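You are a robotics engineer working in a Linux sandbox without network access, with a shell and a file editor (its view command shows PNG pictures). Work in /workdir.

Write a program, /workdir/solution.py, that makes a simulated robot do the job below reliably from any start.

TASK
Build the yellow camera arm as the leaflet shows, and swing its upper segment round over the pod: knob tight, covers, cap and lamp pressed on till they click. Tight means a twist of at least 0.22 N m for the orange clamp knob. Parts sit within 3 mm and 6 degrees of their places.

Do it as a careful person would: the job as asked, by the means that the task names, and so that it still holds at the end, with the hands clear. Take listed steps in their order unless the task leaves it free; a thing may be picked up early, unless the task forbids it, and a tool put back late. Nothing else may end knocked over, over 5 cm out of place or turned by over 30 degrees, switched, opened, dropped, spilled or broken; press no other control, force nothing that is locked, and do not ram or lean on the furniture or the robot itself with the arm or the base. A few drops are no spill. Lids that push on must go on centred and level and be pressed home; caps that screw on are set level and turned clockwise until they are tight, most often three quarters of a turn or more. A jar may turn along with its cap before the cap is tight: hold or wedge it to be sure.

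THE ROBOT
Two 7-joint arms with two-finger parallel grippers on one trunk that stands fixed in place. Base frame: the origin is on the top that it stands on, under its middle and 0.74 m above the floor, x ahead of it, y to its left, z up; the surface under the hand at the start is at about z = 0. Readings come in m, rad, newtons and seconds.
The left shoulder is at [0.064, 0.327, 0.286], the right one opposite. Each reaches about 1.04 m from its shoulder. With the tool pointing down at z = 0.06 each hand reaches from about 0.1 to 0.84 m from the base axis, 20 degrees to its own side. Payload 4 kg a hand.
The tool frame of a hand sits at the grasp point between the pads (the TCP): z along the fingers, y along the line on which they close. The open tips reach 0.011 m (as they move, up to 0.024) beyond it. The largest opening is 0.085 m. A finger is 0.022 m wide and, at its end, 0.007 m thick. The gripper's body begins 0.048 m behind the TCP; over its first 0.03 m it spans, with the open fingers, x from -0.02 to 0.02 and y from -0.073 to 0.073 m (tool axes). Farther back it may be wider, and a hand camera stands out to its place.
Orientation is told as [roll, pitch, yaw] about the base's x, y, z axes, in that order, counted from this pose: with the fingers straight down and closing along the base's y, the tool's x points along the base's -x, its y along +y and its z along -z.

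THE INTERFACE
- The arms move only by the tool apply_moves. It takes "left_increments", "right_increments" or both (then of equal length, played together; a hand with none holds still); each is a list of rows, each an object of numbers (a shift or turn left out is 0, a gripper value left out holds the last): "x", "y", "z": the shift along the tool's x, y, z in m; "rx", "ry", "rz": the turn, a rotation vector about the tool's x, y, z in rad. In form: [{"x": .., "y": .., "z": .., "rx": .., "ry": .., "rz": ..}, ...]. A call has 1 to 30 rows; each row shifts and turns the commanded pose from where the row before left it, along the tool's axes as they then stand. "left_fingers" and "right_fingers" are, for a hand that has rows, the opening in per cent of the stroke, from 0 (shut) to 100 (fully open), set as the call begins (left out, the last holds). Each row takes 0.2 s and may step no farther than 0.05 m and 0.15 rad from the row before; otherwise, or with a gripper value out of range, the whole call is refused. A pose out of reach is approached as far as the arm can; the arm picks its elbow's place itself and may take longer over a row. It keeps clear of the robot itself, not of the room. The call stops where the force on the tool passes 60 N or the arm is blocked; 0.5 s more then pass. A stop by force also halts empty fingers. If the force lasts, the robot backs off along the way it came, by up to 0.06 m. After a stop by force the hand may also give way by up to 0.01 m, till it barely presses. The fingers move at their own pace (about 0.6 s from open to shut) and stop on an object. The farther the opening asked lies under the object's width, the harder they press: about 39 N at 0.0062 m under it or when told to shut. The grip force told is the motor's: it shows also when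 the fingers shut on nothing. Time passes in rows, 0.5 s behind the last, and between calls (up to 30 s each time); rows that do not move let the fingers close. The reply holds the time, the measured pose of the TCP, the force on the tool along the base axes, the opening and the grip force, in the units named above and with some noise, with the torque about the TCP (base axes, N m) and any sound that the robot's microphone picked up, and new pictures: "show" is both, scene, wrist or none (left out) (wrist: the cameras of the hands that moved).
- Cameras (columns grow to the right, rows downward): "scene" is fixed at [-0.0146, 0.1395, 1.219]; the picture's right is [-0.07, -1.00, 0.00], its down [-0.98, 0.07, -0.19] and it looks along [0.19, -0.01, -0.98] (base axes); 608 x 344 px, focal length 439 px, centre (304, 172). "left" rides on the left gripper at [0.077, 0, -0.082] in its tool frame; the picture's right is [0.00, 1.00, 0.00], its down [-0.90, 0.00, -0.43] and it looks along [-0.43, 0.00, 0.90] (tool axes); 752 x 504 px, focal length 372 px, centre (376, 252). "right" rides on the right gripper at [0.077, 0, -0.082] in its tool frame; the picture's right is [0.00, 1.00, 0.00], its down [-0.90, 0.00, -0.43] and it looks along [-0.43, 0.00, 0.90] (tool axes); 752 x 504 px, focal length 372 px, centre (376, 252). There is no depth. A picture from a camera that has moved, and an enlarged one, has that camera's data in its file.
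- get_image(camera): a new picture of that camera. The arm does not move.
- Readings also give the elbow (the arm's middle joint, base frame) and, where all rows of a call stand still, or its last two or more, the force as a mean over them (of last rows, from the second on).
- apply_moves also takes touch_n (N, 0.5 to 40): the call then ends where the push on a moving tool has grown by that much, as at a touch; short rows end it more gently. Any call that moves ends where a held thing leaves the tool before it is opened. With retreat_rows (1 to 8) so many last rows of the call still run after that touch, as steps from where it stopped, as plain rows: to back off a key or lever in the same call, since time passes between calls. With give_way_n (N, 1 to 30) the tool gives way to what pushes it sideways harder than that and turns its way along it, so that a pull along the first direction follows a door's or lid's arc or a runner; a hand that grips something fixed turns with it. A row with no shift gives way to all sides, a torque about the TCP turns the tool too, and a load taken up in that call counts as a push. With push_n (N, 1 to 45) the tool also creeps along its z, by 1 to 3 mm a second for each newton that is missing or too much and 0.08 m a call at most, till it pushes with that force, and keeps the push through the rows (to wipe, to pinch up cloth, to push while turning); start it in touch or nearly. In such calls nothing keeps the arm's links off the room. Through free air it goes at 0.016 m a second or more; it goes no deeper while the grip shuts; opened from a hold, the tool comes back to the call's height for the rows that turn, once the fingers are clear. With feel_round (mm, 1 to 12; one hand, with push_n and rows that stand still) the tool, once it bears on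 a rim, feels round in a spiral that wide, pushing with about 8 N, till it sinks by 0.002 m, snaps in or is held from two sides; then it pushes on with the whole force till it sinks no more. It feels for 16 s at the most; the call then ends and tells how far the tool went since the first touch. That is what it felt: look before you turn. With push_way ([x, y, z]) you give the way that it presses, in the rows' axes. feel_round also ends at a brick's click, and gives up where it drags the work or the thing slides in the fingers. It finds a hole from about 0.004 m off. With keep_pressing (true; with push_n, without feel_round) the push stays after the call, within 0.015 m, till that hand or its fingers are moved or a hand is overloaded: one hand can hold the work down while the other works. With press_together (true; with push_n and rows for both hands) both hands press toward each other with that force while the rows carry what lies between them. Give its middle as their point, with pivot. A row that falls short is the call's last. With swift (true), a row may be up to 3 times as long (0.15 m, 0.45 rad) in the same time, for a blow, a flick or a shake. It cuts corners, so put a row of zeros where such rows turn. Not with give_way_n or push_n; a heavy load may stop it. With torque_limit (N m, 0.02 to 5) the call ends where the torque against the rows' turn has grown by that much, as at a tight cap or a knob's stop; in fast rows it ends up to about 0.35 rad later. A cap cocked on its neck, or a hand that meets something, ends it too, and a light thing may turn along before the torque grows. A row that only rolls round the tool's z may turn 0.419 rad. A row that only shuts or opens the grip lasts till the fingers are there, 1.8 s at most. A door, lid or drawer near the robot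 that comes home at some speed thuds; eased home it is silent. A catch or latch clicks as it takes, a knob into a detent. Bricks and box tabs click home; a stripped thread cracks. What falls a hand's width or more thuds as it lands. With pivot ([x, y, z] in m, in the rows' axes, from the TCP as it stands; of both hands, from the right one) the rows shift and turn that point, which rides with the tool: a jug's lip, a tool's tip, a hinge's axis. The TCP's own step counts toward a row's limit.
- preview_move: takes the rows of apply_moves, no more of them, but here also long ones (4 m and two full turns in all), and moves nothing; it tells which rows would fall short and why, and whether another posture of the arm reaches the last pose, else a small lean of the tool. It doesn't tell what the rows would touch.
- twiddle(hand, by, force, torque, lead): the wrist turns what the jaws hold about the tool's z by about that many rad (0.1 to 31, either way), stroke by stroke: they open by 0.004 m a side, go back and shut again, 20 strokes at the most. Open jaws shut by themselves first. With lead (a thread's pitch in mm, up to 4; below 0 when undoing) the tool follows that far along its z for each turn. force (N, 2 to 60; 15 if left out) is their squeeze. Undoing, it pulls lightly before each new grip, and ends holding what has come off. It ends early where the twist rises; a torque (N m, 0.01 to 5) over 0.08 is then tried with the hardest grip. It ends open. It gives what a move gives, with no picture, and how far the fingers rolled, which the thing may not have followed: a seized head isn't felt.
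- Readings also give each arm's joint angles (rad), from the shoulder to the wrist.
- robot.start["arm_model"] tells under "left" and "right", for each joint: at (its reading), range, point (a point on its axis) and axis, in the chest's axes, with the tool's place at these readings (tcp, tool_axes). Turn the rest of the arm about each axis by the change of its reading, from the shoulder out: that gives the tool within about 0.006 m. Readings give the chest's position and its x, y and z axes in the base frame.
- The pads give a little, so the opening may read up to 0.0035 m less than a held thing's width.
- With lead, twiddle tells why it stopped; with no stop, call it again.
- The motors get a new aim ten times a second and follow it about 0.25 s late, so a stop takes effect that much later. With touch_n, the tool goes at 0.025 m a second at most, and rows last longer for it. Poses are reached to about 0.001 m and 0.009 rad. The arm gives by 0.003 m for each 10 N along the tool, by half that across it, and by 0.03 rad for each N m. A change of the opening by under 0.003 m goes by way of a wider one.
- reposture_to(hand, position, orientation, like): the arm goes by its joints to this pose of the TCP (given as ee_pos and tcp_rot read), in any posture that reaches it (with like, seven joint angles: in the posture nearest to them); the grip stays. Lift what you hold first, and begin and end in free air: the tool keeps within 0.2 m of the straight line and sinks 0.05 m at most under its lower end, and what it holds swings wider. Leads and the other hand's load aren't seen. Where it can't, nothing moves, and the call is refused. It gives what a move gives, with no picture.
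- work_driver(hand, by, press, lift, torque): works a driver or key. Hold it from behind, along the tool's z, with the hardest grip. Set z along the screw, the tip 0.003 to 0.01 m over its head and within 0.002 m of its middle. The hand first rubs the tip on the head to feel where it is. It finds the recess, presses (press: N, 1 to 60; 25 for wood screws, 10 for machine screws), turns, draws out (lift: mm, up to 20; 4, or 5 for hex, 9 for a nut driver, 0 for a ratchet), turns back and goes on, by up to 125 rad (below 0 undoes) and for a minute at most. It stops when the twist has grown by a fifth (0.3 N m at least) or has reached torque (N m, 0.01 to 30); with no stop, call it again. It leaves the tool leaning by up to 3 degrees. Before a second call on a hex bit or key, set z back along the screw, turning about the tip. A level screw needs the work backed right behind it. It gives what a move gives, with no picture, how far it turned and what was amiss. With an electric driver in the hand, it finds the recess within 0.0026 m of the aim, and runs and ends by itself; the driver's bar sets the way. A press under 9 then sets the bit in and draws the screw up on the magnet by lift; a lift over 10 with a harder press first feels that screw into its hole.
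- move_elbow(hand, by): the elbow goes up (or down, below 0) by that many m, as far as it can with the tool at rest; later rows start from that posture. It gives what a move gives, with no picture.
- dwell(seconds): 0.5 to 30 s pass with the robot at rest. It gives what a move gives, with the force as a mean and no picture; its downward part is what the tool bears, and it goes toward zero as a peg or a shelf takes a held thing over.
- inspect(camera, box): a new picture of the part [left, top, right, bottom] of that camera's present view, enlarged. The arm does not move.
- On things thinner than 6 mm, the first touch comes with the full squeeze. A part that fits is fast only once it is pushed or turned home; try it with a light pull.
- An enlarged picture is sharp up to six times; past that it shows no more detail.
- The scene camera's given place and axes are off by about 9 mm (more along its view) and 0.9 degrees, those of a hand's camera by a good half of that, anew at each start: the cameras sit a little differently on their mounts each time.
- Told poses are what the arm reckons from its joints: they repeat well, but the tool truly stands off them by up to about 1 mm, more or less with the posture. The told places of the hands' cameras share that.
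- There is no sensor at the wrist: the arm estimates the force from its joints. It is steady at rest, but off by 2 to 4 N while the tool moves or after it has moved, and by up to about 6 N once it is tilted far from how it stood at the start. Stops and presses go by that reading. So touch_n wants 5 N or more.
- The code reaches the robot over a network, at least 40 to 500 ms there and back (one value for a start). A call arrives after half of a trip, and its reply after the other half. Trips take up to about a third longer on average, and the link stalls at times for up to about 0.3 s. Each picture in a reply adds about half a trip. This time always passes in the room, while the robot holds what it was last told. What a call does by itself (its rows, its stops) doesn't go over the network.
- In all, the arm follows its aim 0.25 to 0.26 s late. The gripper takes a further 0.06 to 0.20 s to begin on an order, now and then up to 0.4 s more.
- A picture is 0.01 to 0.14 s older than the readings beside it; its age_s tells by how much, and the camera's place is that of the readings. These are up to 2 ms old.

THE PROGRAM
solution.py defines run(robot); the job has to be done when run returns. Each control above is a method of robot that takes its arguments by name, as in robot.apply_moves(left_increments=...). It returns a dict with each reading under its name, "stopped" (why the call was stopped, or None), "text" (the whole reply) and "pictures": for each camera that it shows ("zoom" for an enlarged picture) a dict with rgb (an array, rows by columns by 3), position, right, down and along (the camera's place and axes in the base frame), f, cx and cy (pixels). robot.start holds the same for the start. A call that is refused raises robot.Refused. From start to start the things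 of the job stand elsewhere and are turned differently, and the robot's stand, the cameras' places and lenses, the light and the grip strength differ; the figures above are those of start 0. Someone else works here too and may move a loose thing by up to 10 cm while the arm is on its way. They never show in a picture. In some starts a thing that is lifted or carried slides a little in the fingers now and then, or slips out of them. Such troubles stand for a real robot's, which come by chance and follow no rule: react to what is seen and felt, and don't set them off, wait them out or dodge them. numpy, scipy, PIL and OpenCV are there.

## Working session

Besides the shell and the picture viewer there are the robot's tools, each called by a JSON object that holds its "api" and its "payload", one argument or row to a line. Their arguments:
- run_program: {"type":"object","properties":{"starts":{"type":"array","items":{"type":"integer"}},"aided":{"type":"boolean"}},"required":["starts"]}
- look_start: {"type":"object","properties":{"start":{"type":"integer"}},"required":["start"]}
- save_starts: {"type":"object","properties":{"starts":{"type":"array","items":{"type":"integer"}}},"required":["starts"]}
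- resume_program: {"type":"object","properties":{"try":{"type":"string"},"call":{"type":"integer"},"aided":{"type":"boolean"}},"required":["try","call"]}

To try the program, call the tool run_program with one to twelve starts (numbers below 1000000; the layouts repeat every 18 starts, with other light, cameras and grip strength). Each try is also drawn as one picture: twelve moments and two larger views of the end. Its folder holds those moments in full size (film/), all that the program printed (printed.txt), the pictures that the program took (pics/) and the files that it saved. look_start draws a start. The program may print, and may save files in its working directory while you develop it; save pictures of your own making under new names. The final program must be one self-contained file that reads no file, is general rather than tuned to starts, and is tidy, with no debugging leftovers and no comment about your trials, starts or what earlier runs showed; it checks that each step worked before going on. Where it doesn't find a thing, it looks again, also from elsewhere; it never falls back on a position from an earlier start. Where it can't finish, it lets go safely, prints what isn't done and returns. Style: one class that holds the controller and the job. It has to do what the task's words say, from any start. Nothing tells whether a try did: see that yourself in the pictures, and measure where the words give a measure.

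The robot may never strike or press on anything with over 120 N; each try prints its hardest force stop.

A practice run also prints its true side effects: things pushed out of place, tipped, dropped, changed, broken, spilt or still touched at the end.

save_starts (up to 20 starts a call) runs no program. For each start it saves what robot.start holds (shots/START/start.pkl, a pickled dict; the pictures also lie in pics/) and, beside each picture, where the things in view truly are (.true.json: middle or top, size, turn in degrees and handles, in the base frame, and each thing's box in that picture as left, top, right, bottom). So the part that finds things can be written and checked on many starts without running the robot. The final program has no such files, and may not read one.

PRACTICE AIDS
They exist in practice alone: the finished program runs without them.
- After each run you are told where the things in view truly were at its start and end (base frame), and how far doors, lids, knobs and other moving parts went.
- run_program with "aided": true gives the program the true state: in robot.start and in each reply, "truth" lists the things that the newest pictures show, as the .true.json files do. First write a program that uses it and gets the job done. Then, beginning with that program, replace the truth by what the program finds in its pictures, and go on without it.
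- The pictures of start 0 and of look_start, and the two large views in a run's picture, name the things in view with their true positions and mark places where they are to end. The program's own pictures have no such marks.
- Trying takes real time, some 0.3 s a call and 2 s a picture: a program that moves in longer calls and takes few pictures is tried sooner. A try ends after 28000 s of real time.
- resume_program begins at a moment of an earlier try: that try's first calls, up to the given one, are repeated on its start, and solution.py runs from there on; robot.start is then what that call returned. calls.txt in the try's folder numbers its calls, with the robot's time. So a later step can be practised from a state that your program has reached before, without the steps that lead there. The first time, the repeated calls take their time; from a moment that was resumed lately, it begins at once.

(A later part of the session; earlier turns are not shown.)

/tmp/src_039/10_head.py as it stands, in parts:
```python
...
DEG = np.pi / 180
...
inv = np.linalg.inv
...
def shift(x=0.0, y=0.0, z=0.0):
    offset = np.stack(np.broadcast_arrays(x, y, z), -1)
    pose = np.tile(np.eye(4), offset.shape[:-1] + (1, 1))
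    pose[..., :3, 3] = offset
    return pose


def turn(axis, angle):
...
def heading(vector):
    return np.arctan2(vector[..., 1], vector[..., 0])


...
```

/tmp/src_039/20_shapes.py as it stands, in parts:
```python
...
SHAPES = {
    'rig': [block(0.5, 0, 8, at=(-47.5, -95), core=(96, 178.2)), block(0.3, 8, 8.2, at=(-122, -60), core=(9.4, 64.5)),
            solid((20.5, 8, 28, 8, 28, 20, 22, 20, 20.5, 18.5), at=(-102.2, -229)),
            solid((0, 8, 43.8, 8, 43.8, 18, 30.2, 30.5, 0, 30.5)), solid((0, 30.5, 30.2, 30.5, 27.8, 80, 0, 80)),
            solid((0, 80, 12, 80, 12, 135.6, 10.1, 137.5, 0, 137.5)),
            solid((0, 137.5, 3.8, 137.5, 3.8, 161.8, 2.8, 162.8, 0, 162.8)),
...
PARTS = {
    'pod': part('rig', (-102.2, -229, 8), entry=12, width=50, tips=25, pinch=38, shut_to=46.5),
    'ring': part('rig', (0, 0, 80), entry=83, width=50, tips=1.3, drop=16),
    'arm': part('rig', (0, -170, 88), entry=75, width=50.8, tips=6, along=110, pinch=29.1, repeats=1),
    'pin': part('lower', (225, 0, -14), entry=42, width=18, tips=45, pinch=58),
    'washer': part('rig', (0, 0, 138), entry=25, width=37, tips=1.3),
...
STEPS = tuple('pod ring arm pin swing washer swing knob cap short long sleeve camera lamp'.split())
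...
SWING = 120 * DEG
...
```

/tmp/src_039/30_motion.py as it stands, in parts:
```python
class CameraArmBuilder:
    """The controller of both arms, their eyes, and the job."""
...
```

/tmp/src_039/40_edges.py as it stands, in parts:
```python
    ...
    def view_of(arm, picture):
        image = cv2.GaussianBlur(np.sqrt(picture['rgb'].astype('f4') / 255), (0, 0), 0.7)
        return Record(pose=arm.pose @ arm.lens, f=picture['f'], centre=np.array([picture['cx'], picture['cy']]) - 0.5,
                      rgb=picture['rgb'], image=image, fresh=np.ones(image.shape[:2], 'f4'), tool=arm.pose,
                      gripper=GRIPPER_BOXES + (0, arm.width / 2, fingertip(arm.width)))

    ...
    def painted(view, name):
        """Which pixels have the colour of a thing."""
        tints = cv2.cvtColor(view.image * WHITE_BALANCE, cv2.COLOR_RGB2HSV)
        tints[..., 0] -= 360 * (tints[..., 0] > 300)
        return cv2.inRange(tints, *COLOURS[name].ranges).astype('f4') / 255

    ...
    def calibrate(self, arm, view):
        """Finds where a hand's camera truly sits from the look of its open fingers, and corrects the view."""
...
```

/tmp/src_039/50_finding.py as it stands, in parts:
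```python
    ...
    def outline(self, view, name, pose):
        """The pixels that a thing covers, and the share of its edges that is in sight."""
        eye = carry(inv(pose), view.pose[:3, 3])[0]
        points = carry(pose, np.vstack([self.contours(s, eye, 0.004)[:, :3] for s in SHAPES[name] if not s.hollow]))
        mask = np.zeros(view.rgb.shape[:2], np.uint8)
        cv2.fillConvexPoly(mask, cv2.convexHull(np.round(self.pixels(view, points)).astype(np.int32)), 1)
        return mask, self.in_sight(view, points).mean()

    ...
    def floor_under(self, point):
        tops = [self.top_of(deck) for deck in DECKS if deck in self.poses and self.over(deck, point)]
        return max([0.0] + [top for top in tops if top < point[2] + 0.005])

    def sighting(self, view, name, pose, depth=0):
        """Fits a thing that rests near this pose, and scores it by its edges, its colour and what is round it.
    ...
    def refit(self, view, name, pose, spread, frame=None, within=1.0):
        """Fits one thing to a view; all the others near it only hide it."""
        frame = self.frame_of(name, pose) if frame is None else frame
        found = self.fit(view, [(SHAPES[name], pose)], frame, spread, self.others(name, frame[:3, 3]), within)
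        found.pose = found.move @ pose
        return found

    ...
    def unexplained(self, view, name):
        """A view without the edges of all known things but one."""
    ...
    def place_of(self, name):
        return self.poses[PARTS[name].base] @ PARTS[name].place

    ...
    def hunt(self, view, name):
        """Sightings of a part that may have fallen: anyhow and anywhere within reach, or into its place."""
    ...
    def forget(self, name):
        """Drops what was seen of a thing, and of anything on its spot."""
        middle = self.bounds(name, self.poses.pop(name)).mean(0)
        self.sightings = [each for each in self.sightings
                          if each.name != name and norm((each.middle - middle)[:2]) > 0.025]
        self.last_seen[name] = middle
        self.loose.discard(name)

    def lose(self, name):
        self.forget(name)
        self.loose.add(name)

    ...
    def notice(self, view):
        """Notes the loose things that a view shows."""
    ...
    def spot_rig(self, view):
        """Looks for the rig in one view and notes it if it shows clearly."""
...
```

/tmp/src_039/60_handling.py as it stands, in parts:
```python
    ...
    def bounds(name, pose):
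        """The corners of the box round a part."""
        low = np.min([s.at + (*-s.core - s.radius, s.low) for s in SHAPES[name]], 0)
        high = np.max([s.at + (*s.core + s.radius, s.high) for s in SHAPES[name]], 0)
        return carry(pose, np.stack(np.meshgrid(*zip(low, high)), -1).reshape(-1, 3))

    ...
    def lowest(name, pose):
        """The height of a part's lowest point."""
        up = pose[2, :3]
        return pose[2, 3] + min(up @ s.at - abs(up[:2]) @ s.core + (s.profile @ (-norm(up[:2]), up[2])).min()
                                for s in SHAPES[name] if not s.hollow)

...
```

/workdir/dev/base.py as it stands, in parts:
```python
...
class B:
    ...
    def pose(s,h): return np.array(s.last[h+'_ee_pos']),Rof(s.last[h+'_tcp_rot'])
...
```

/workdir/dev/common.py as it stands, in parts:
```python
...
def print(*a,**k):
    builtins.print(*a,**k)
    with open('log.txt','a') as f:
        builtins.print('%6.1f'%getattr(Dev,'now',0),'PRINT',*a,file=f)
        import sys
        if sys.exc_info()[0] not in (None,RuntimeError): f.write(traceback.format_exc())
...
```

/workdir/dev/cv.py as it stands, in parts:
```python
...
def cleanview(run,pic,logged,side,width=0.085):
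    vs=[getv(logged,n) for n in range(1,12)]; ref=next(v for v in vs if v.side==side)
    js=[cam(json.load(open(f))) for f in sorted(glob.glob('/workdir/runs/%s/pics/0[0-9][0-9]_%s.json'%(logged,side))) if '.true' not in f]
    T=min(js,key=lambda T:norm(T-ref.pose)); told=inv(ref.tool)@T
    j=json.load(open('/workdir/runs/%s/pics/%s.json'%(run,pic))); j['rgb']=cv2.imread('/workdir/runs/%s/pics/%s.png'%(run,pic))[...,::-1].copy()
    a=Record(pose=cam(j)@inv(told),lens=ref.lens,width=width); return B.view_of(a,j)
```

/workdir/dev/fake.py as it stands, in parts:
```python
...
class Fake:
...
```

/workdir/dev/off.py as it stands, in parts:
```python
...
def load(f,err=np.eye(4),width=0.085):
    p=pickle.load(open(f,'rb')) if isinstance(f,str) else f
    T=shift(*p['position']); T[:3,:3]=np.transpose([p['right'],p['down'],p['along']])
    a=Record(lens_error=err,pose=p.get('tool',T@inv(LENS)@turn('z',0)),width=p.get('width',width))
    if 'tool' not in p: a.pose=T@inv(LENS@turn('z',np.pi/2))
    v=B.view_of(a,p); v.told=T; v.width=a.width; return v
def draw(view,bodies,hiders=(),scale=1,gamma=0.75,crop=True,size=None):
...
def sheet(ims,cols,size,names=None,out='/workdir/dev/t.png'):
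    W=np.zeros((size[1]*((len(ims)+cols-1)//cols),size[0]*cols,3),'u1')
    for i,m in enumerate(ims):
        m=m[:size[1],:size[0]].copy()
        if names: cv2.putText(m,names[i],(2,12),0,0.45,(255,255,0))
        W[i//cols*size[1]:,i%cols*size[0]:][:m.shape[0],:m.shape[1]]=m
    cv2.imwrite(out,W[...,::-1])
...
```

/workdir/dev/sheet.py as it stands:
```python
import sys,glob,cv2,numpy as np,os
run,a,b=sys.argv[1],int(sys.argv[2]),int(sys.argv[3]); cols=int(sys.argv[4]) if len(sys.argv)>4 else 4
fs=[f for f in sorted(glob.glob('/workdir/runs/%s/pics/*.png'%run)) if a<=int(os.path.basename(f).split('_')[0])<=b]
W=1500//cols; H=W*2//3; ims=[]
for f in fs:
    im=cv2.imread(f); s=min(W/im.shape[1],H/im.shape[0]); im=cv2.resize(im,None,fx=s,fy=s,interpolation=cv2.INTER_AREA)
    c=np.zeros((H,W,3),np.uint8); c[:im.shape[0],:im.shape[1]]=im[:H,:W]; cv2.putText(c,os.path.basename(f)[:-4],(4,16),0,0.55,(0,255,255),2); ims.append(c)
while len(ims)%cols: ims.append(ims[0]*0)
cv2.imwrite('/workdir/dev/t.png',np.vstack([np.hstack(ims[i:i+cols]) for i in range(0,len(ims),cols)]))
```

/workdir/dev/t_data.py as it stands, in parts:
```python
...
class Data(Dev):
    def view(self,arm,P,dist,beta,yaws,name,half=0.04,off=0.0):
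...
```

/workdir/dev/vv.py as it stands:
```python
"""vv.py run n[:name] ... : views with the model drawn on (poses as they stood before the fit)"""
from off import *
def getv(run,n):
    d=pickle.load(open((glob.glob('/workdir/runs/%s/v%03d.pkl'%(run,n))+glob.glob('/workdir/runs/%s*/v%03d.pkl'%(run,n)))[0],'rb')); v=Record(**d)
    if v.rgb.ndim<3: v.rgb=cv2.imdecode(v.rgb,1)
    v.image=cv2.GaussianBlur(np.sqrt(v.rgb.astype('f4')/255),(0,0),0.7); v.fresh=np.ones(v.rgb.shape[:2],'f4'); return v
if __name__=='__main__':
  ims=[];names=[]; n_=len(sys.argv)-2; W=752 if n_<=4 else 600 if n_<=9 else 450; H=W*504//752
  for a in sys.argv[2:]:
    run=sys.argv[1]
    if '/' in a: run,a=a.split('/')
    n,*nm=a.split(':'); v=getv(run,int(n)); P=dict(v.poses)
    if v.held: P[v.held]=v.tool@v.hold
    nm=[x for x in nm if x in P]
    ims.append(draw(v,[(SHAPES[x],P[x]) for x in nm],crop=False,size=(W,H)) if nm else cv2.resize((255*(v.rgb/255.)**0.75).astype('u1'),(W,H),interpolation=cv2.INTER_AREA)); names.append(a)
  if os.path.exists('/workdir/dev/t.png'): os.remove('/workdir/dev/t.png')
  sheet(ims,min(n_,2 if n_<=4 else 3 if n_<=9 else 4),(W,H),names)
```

View /tmp/a.png

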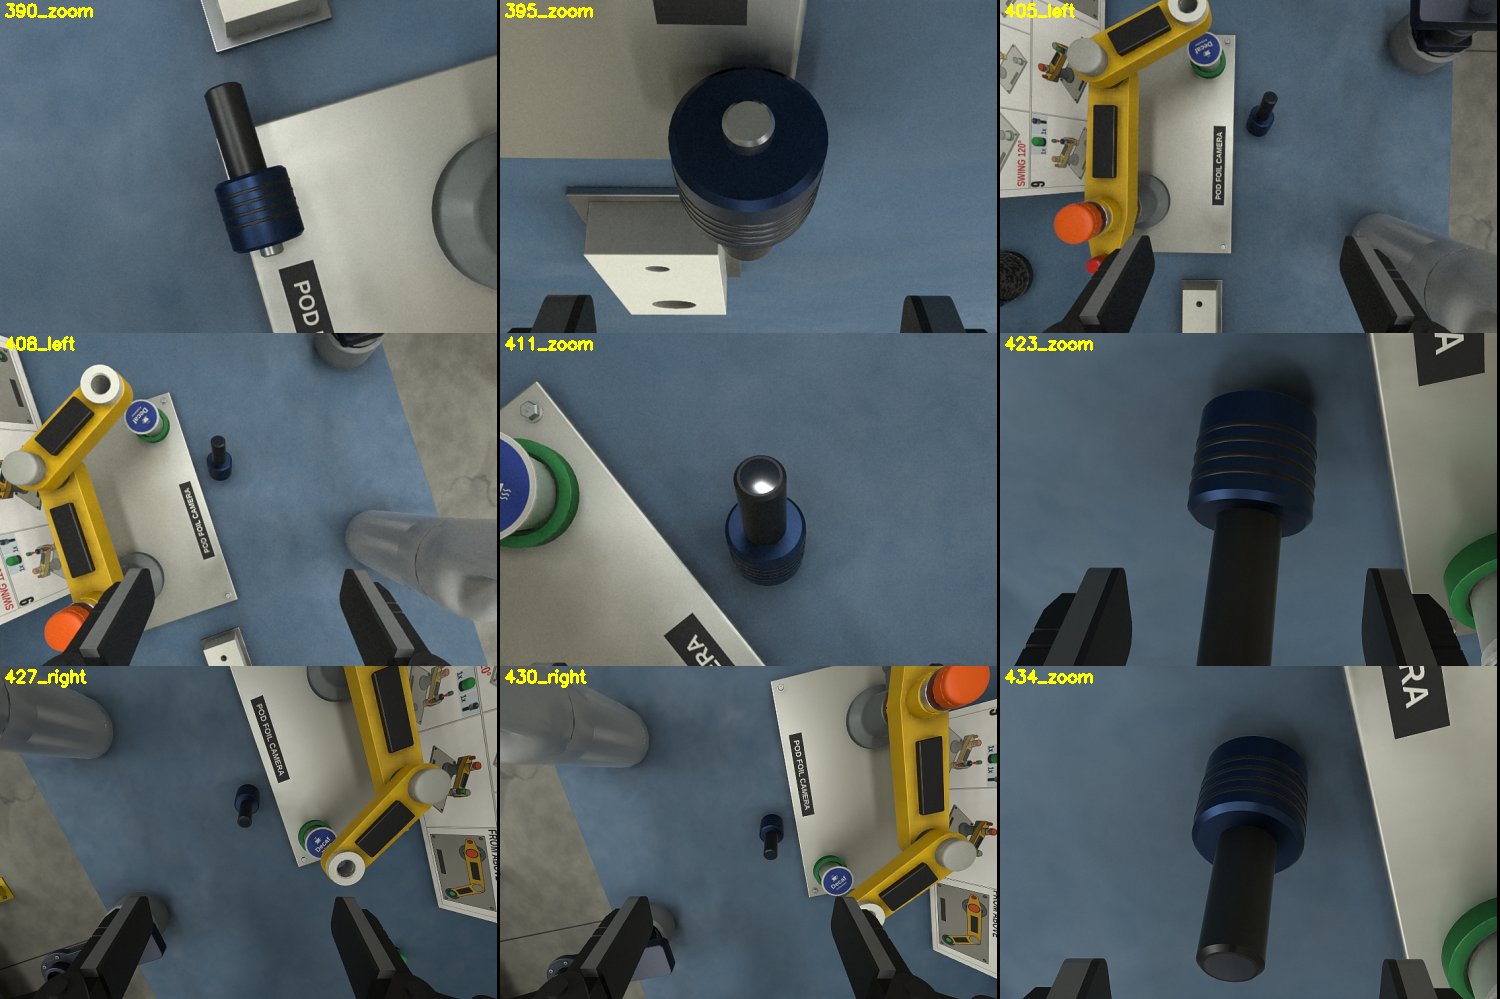

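View /tmp/b.png

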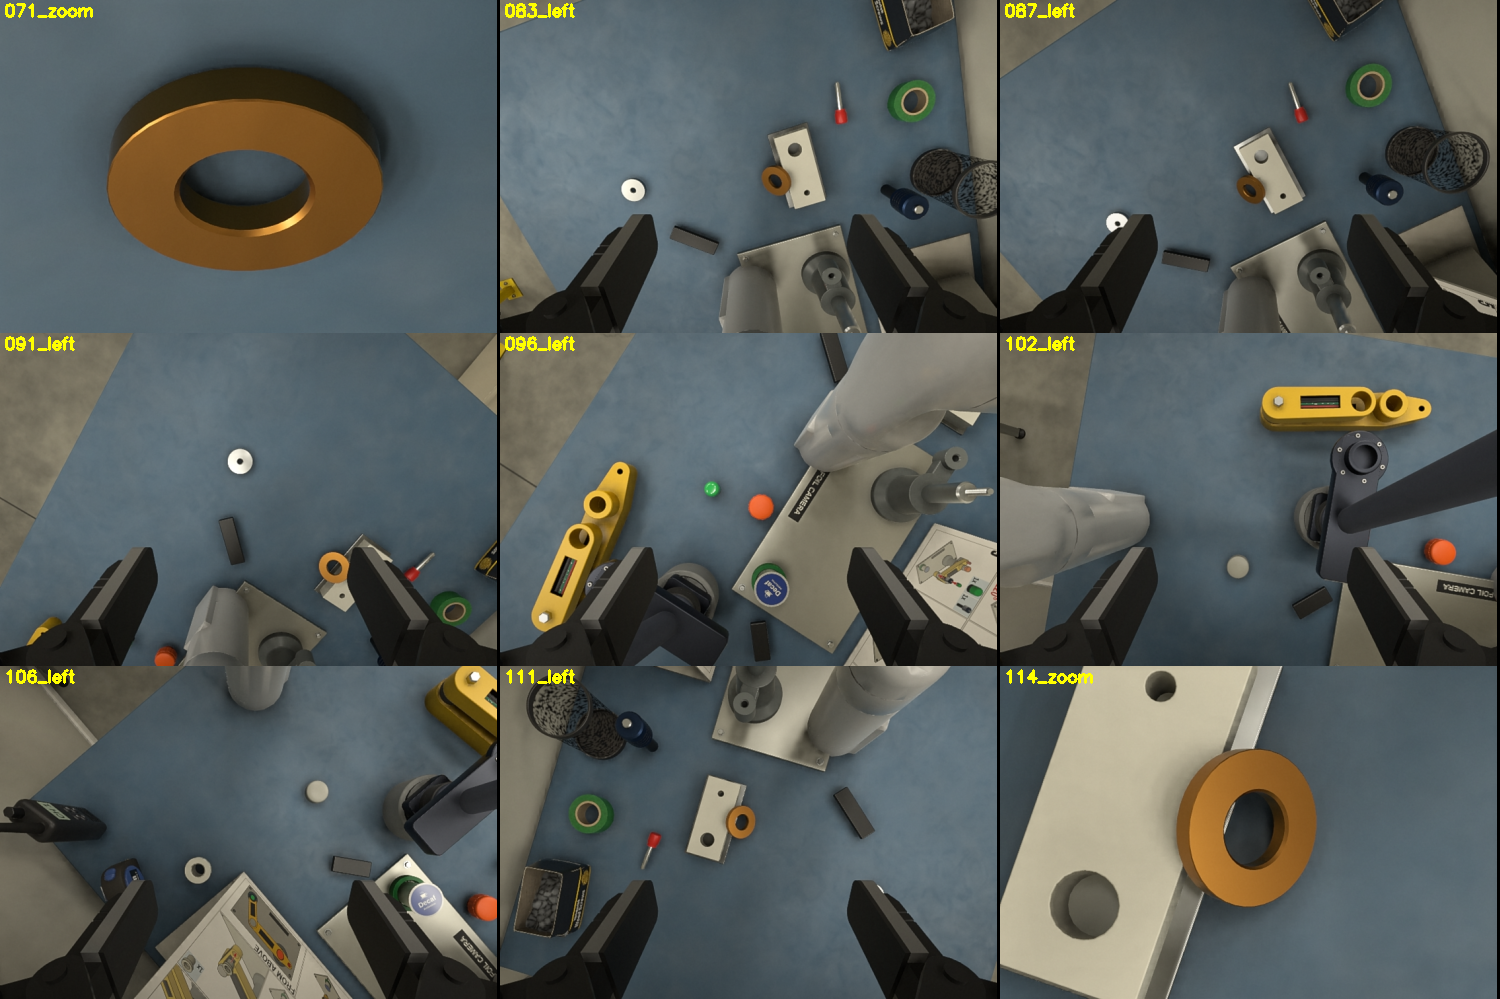

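{"api": "save_starts", "payload": {
  "starts": [212,213,214,218,219,221]
}}

```text
shots/212: start.pkl, pics/000_scene.true.json, pics/000_right.true.json, pics/000_left.true.json
shots/213: start.pkl, pics/000_scene.true.json, pics/000_right.true.json, pics/000_left.true.json
shots/214: start.pkl, pics/000_scene.true.json, pics/000_right.true.json, pics/000_left.true.json
shots/218: start.pkl, pics/000_scene.true.json, pics/000_right.true.json, pics/000_left.true.json
shots/219: start.pkl, pics/000_scene.true.json, pics/000_right.true.json, pics/000_left.true.json
shots/221: start.pkl, pics/000_scene.true.json, pics/000_right.true.json, pics/000_left.true.json
```

```bash
cd /workdir/dev; cat fake.py; cat t_d.py; cat t_j.py; cat ../runs/039_start213/pics/405_left.json | head -c 600; ls ../runs
```

```text
import pickle,json,glob,numpy as np,sys,time
sys.path.insert(0,'/workdir'); sys.path.insert(0,'/workdir/dev')
class Fake:
    class Refused(Exception): pass
    def __init__(s,i):
        s.start=pickle.load(open(f'/workdir/shots/{i}/start.pkl','rb'))
        d={}
        for f in glob.glob(f'/workdir/shots/{i}/pics/*.true.json'):
            for t in json.load(open(f))['things']: d[t['name']]=t
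        s.start['truth']=list(d.values())
class Dropper(Dev):
    def put(self,arm):
        name=arm.held; rng=self.rng
        if name not in self.dropped:
            self.dropped.add(name)
            if rng.random()<(0.25 if name=='arm' else 0.45):
                place=self.best_place(arm,name,arm.hold)
                if place.cost<np.inf:
                    self.travel(arm,place.q[-1]); mode=rng.choice(['look','above','mid','mid'])
                    if mode=='above': self.glide(arm,self.abreast(arm,place.way[0]),place.way[3],pace=0.015)
                    if mode=='mid':
                        for _ in range(20):
                            T=shift(*rng.uniform(-0.08,0.08,2),0.02)@arm.pose; q,sl=self.inverse(arm,T[None])
                            if sl[0]>0.1 and self.clearance(arm,q,arm.width,self.load_balls(name,arm.hold))[0]>0.02 and carry(inv(self.poses['rig']),T[:3,3])[0,0]<0.03:
                                self.travel(arm,q[0]); break
                    print('DROP',name,mode)
                    self.set_fingers(arm,PARTS[name].width+0.03)
        return super().put(arm)
def run(robot):
    b=Dropper(Spy(robot)); b.dropped=set(); b.rng=np.random.default_rng(int(robot.start['pictures']['left']['rgb'].sum()))
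    try: b.run()
    except Exception as e:
        print('FAILED',repr(e)); b.log(traceback.format_exc())
    b.log('CPU %.0f'%time.process_time())
def run(robot):
    b=Dev(Spy(robot))
    try: b.run()
    except Exception as e:
        print('FAILED',repr(e)); b.log(traceback.format_exc())
    b.log('CPU %.0f'%time.process_time())
{"position": [0.2793, 0.2167, 0.4172], "right": [-0.9998, -0.0181, -0.0033], "down": [-0.0181, 0.9998, 0.0016], "along": [0.0033, 0.0016, -1.0], "f": 372.5, "cx": 376.0, "cy": 252.0, "age_s": 0.054}002_start1
003_start0
004_start0
005_start0
006_start0
007_start0
008_start0
008_start14
008_start5
008_start9
009_start0
009_start7
010_start0
010_start18
010_start36
011_start0
012_start0
013_start1
013_start10
013_start11
013_start13
013_start14
013_start15
013_start16
013_start2
013_start3
013_start5
013_start6
013_start9
014_start0
015_start0
015_start1
015_start15
015_start9
016_start1
017_start1
018_start12
018_start15
018_start2
018_start3
018_start4
018_start5
018_start7
018_start9
019_start1
019_start14
020_start1
020_start11
021_start11
022_start1
023_start19
023_start21
023_start23
023_start24
023_start26
023_start28
023_start29
023_start31
023_start32
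023_start34
023_start35
023_start54
024_start20
024_start22
024_start23
024_start25
024_start27
024_start30
024_start33
024_start37
024_start39
024_start44
025_start109
025_start110
025_start111
025_start112
025_start113
025_start114
025_start115
025_start117
025_start119
025_start121
025_start123
025_start125
026_start126
026_start128
026_start130
026_start131
026_start132
026_start134
026_start135
026_start136
026_start138
026_start140
027_start136
028_start200
028_start201
028_start202
028_start203
028_start204
028_start205
028_start206
028_start207
028_start208
028_start209
028_start210
028_start211
029_start204
029_start207
030_start204
031_start204
032_start204
033_start204
034_start204
035_start204
036_start204
037_start207
038_start207
039_start212
039_start213
039_start214
039_start215
039_start216
039_start217
039_start218
039_start219
039_start220
039_start221
039_start222
039_start223
```

```bash
cd /workdir/dev; ls ../runs/039_start218/pics/*.png | xargs -n1 basename | tr '\n' ' ' | sed 's/.png//g' | cut -c400-1500; echo; sed -n '255,442p' ../runs/039_start218/calls.txt | awk '{printf "%s:%s ",$1,substr($4,1,5)}' | cut -c1-2500; python3 sheet.py 039_start218 330 560 5
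```

```text
 357_zoom 362_zoom 372_right 375_zoom 379_zoom 388_zoom 394_zoom 398_zoom 407_zoom 411_zoom 420_zoom 427_zoom 436_zoom 444_zoom 450_zoom 455_zoom 464_zoom 471_zoom 475_zoom 482_zoom 489_zoom 

255:inspe 256:apply 257:dwell 258:inspe 259:repos 260:repos 261:repos 262:repos 263:repos 264:apply 265:dwell 266:get_i 267:apply 268:dwell 269:inspe 270:apply 271:apply 272:dwell 273:inspe 274:apply 275:apply 276:apply 277:apply 278:apply 279:dwell 280:inspe 281:apply 282:apply 283:apply 284:apply 285:apply 286:dwell 287:inspe 288:apply 289:apply 290:dwell 291:inspe 292:apply 293:apply 294:apply 295:apply 296:apply 297:apply 298:apply 299:dwell 300:inspe 301:apply 302:apply 303:apply 304:apply 305:apply 306:apply 307:apply 308:dwell 309:inspe 310:apply 311:apply 312:apply 313:dwell 314:inspe 315:apply 316:apply 317:apply 318:apply 319:apply 320:apply 321:apply 322:apply 323:dwell 324:get_i 325:apply 326:dwell 327:inspe 328:apply 329:apply 330:dwell 331:inspe 332:apply 333:apply 334:apply 335:apply 336:apply 337:apply 338:dwell 339:inspe 340:apply 341:apply 342:apply 343:apply 344:dwell 345:inspe 346:apply 347:apply 348:dwell 349:inspe 350:apply 351:apply 352:apply 353:apply 354:apply 355:apply 356:apply 357:dwell 358:inspe 359:apply 360:apply 361:dwell 362:inspe 363:apply 364:apply 365:apply 366:apply 367:repos 368:apply 369:dwell 370:inspe 371:apply 372:apply 373:apply 374:apply 375:apply 376:dwell 377:inspe 378:apply 379:repos 380:repos 381:repos 382:repos 383:repos 384:apply 385:dwell 386:inspe 387:apply 388:apply 389:apply 390:apply 391:apply 392:dwell 393:inspe 394:apply 395:apply 396:apply 397:apply 398:dwell 399:inspe 400:apply 401:repos 402:apply 403:dwell 404:inspe 405:apply 406:apply 407:apply 408:apply 409:apply 410:apply 411:apply 412:dwell 413:inspe 414:apply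 415:apply 416:apply 417:apply 418:dwell 419:inspe 420:apply 421:repos 422:dwell 423:inspe 424:apply 425:apply 426:apply 427:apply 428:apply 429:dwell 430:inspe 431:apply 432:apply 433:apply 434:apply 435:apply 436:dwell 437:inspe 438:apply 439:repos 440:repos 441:repos 442:repos 
```

View /workdir/dev/t.png

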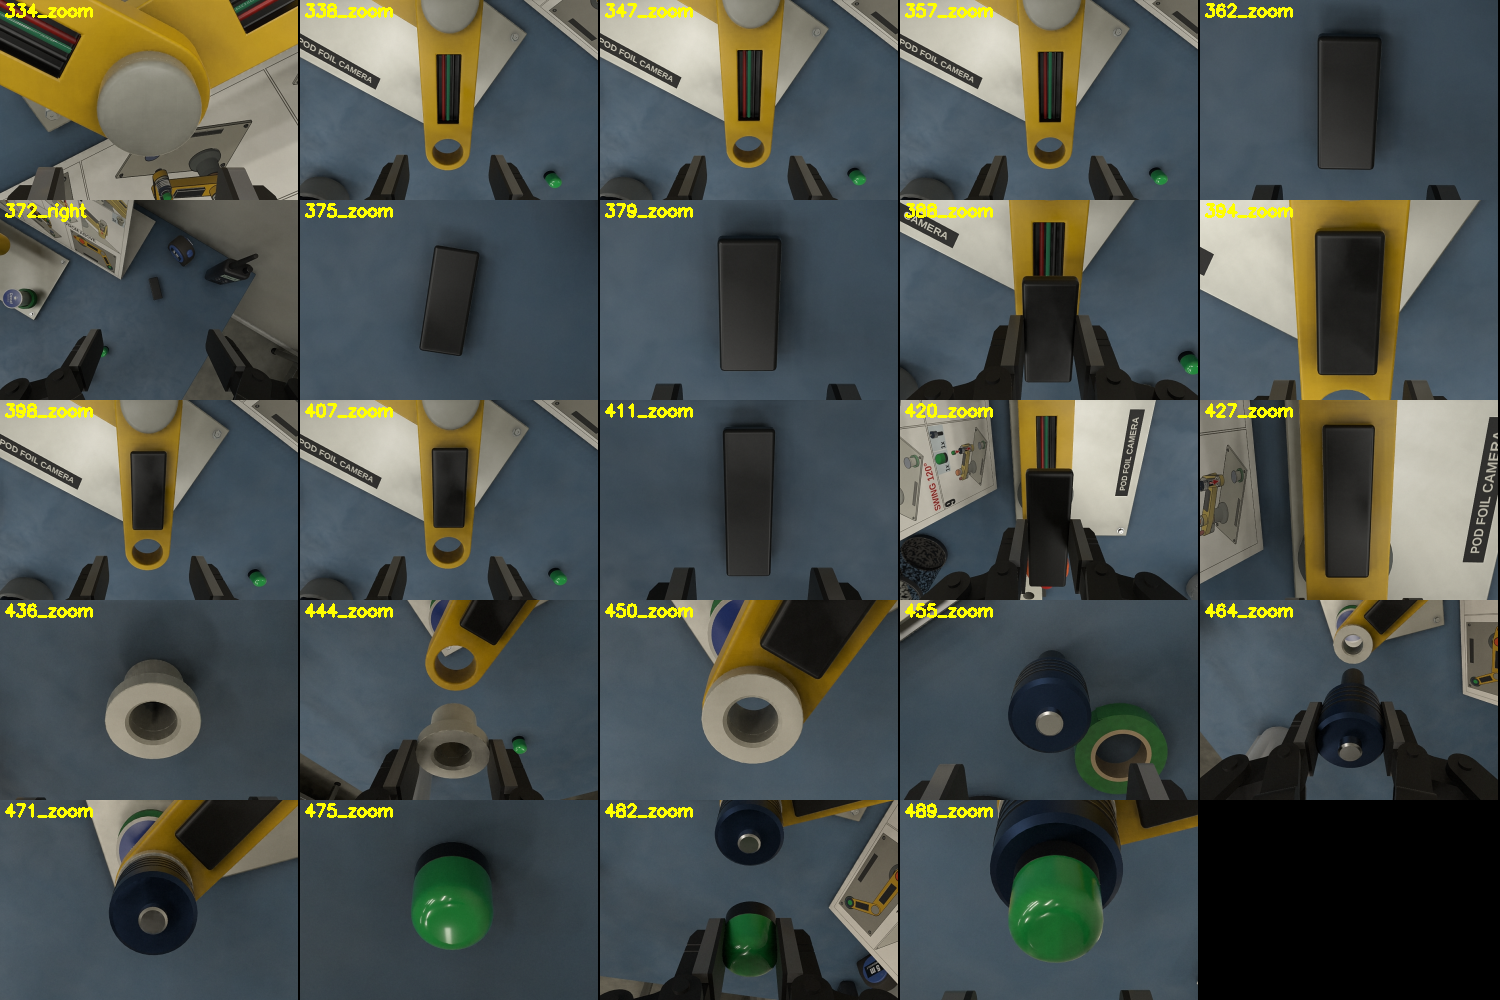

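```bash
cd /workdir/dev; cat > cw.py <<'E'
"""state and views of a clean run (needs save_starts of that start)"""
from vv import *
import json
def cam(j):
    T=shift(*j['position']); R=np.transpose([j['right'],j['down'],j['along']]); T[:3,:3]=Rotation.from_matrix(R).as_matrix(); return T
def world(run):
    s=int(run.split('start')[1]); b=CameraArmBuilder(Fake(s)); b.run_=run
    b.told={a.side:inv(a.pose)@cam(b.robot.start['pictures'][a.side]) for a in b.arms}
    for a in b.arms: a.first_view=b.view_of(a,b.robot.start['pictures'][a.side]); b.calibrate(a,a.first_view)
    return b
def pic(b,name,side=None,width=0.085):
    side=side or name.split('_')[1]; arm=b.arms[side=='right']
    j=json.load(open('/workdir/runs/%s/pics/%s.json'%(b.run_,name))); j['rgb']=cv2.imread('/workdir/runs/%s/pics/%s.png'%(b.run_,name))[...,::-1].copy()
    return b.view_of(Record(pose=cam(j)@inv(b.told[side]),lens=arm.lens,width=width),j)
def surveyed(run,n=6):
    f='/tmp/w_%s.pkl'%run; b=world(run)
    if os.path.exists(f): b.poses,b.sightings=pickle.load(open(f,'rb')); return b
    names=[os.path.basename(x)[:-4] for x in sorted(glob.glob('/workdir/runs/%s/pics/0[0-3]*[t].png'%run))]
    vs=[pic(b,x) for x in names]
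    any(b.spot_rig(v) for v in vs)
    for v in vs: b.notice(v)
    pickle.dump((b.poses,b.sightings),open(f,'wb')); return b
def assemble(b,upto):
    for n in STEPS[:STEPS.index(upto)]:
        if n=='swing': b.poses['upper']=b.poses['lower']@turn('z',SWING); continue
        if n in b.poses: b.forget(n)
        b.loose.discard(n); b.poses[n]=b.place_of(n)
        if n=='arm': b.poses['lower']=b.poses['upper']=b.poses.pop('arm')
    b.lose(upto)
def lean(p): return np.arccos(np.clip(p[2,2],-1,1))/DEG
E
cat > /tmp/t1.py <<'E'
import sys; sys.path.insert(0,'/workdir/dev')
from cw import *
for run,name,pics in (('039_start213','camera','405_left 408_left 427_right 430_right 438_right'),('039_start221','ring','083_left 087_left 111_left 118_left')):
    b=surveyed(run); assemble(b,name)
    for p in pics.split():
        t=time.time(); v=pic(b,p); seen=sorted(b.hunt(v,name),key=lambda e:-e.score)[:3]
        print(name,p,'%.1fs'%(time.time()-t),[('%.2f'%e.score,int(lean(e.pose)),(e.middle*1000).astype(int).tolist(),e.askew) for e in seen])
E
python3 /tmp/t1.py
```

```text
camera 405_left 1.9s [('0.45', 0, [265, 148, 43], False), ('0.42', 90, [257, 127, 19], False), ('0.36', 0, [261, 138, 43], False)]
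camera 408_left 2.9s [('0.47', 90, [258, 120, 19], False), ('0.41', 0, [259, 149, 43], False), ('0.31', 90, [245, 151, 19], False)]
camera 427_right 2.8s [('0.47', 90, [252, 121, 19], False), ('0.46', 0, [264, 144, 43], False), ('0.32', 90, [243, 150, 19], False)]
camera 430_right 1.6s [('0.39', 0, [259, 155, 43], False), ('0.38', 0, [259, 147, 43], False), ('0.36', 90, [261, 130, 18], False)]
camera 438_right 2.1s [('0.44', 0, [265, 146, 43], False), ('0.37', 0, [260, 136, 43], False), ('0.36', 90, [257, 127, 19], False)]
ring 083_left 3.2s [('0.28', 0, [163, 521, 3], False), ('0.27', 0, [163, 520, 3], False), ('0.23', 90, [151, 520, 25], False)]
ring 087_left 3.2s [('0.29', 0, [161, 521, 3], False), ('0.23', 90, [155, 547, 25], False), ('0.17', 90, [153, 548, 26], False)]
ring 111_left 2.4s [('0.36', 0, [162, 524, 3], False), ('0.34', 0, [162, 524, 3], False), ('0.15', 90, [146, 532, 25], False)]
ring 118_left 2.2s [('0.34', 0, [163, 523, 3], False), ('0.34', 0, [162, 523, 3], False), ('0.17', 90, [153, 549, 25], False)]
```

```bash
cd /workdir/dev; cat > /tmp/t2.py <<'E'
import sys; sys.path.insert(0,'/workdir/dev')
from cw import *
def grounded(self,view,name,pose):
    middle, eye = self.bounds(name, pose).mean(0), view.pose[:3, 3]
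    return shift(*(eye - middle) * (self.floor_under(middle) - self.lowest(name, pose)) / (eye[2] - middle[2])) @ pose
def propped(self,view,name,middle,step=22.5):
    centred=shift(*-self.bounds(name,np.eye(4)).mean(0))
    poses=[grounded(self,view,name,shift(*middle)@turn('z',yaw)@turn('y',lean)@turn('z',spin)@centred)
      for lean in np.arange(step,180,step)*DEG for yaw in np.arange(0,2*np.pi,step*DEG/np.sin(lean)) for spin in (0,np.pi/2)[:1+PARTS[name].oblong]]
    t=time.time()
    fits=[self.refit(view,name,p,(0.007,0.007,0,0,0,0)) for p in poses]
    merit=lambda f:-f.count*(f.support-0.1)
    t1=time.time()
    for keep,share in ((16,1),(8,1),(3,0.5)):
        fits=[self.refit(view,name,f.pose,share*np.array((0.003,0.003,0.004,0.1,0.1,0.1))) for f in sorted(fits,key=lambda f:-f.support)[:keep]]
    print(len(poses),'%.1f %.1f'%(t1-t,time.time()-t1),end=' ')
    return [self.sighting(view,name,f.pose,0.001) for f in fits]
for run,name,pics in (('039_start213','camera','405_left 408_left 427_right 430_right 438_right'),('039_start221','ring','083_left 087_left 111_left 118_left')):
    b=surveyed(run); assemble(b,name)
    for p in pics.split():
        v=pic(b,p); seen=sorted(b.hunt(v,name),key=lambda e:-e.score)[:1]
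        seen=propped(b,b.unexplained(v,name),name,seen[0].middle)
        print(name,p,[('%.2f'%e.score,int(lean(e.pose)),int(heading(e.pose[:,2])/DEG),(e.middle*1000).astype(int).tolist()) for e in seen])
E
python3 /tmp/t2.py
```

```text
84 2.0 0.8 camera 405_left [('0.89', 157, 62, [258, 131, 36]), ('0.89', 157, 62, [258, 132, 38]), ('0.87', 157, 62, [258, 132, 38])]
84 2.1 0.8 camera 408_left [('0.88', 157, 61, [259, 131, 36]), ('0.88', 157, 61, [259, 132, 39]), ('0.51', 170, -42, [259, 133, 42])]
84 2.0 0.8 camera 427_right [('0.90', 157, 62, [258, 131, 39]), ('0.90', 156, 62, [258, 131, 34]), ('0.89', 157, 62, [258, 131, 39])]
84 2.2 0.8 camera 430_right [('0.92', 157, 62, [258, 130, 38]), ('0.92', 157, 62, [258, 131, 39]), ('0.48', 158, -77, [262, 149, 40])]
84 1.9 0.7 camera 438_right [('0.91', 157, 62, [258, 131, 39]), ('0.91', 157, 62, [258, 131, 38]), ('0.91', 156, 62, [258, 130, 36])]
84 1.2 0.4 ring 083_left [('0.43', 151, 1, [163, 523, 14]), ('0.43', 151, -1, [163, 523, 14]), ('0.42', 27, -178, [163, 523, 13])]
84 1.2 0.4 ring 087_left [('0.48', 38, -179, [160, 523, 12]), ('0.47', 39, -177, [161, 524, 18]), ('0.48', 39, -176, [161, 525, 20])]
84 1.1 0.3 ring 111_left [('0.40', 153, 1, [163, 524, 14]), ('0.39', 25, -179, [163, 524, 13]), ('0.40', 153, 0, [163, 524, 14])]
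84 1.0 0.4 ring 118_left [('0.43', 25, 178, [163, 524, 13]), ('0.41', 153, -1, [163, 524, 14]), ('0.43', 153, -2, [163, 524, 14])]
```

```bash
cd /workdir/dev; cat > /tmp/t3.py <<'E'
exec(open('/tmp/t2.py').read().split("for run,name")[0])
b=surveyed('039_start221'); name='ring'; assemble(b,name); ims=[]
for p in '083_left 087_left 111_left 114_zoom'.split():
    v=pic(b,p,'left')
    for vv_ in (b.unexplained(v,name),v):
        e=max(propped(b,vv_,name,np.array([.163,.524,.004])),key=lambda e:e.score)
        f=b.refit(vv_,name,e.pose,[1e-4]*6); mask,shown=b.outline(v,name,e.pose)
        print(p,'%.2f'%e.score,int(lean(e.pose)),(e.middle*1000).round(),'sup %.2f n %d col %.2f'%(f.support,f.count,cv2.mean(b.painted(v,name),mask)[0]))
        ims.append(draw(v,[(SHAPES[name],e.pose)],size=(300,300)))
sheet(ims,4,(300,300))
E
python3 /tmp/t3.py
```

```text
84 1.0 0.4 083_left 0.43 151 [163. 524.  15.] sup 0.61 n 78 col 0.76
84 1.0 0.4 083_left 0.65 141 [162. 525.  19.] sup 0.87 n 92 col 0.80
84 1.0 0.4 087_left 0.48 38 [160. 523.  12.] sup 0.67 n 98 col 0.81
84 1.0 0.4 087_left 0.60 38 [162. 525.  18.] sup 0.83 n 108 col 0.80
84 1.0 0.3 111_left 0.40 153 [163. 524.  15.] sup 0.59 n 76 col 0.76
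84 1.0 0.3 111_left 0.71 141 [162. 524.  19.] sup 0.94 n 91 col 0.80
84 4.1 2.4 114_zoom 0.54 37 [163. 524.  17.] sup 0.83 n 403 col 0.83
84 4.8 2.3 114_zoom 0.58 37 [163. 524.  17.] sup 0.88 n 397 col 0.83
```

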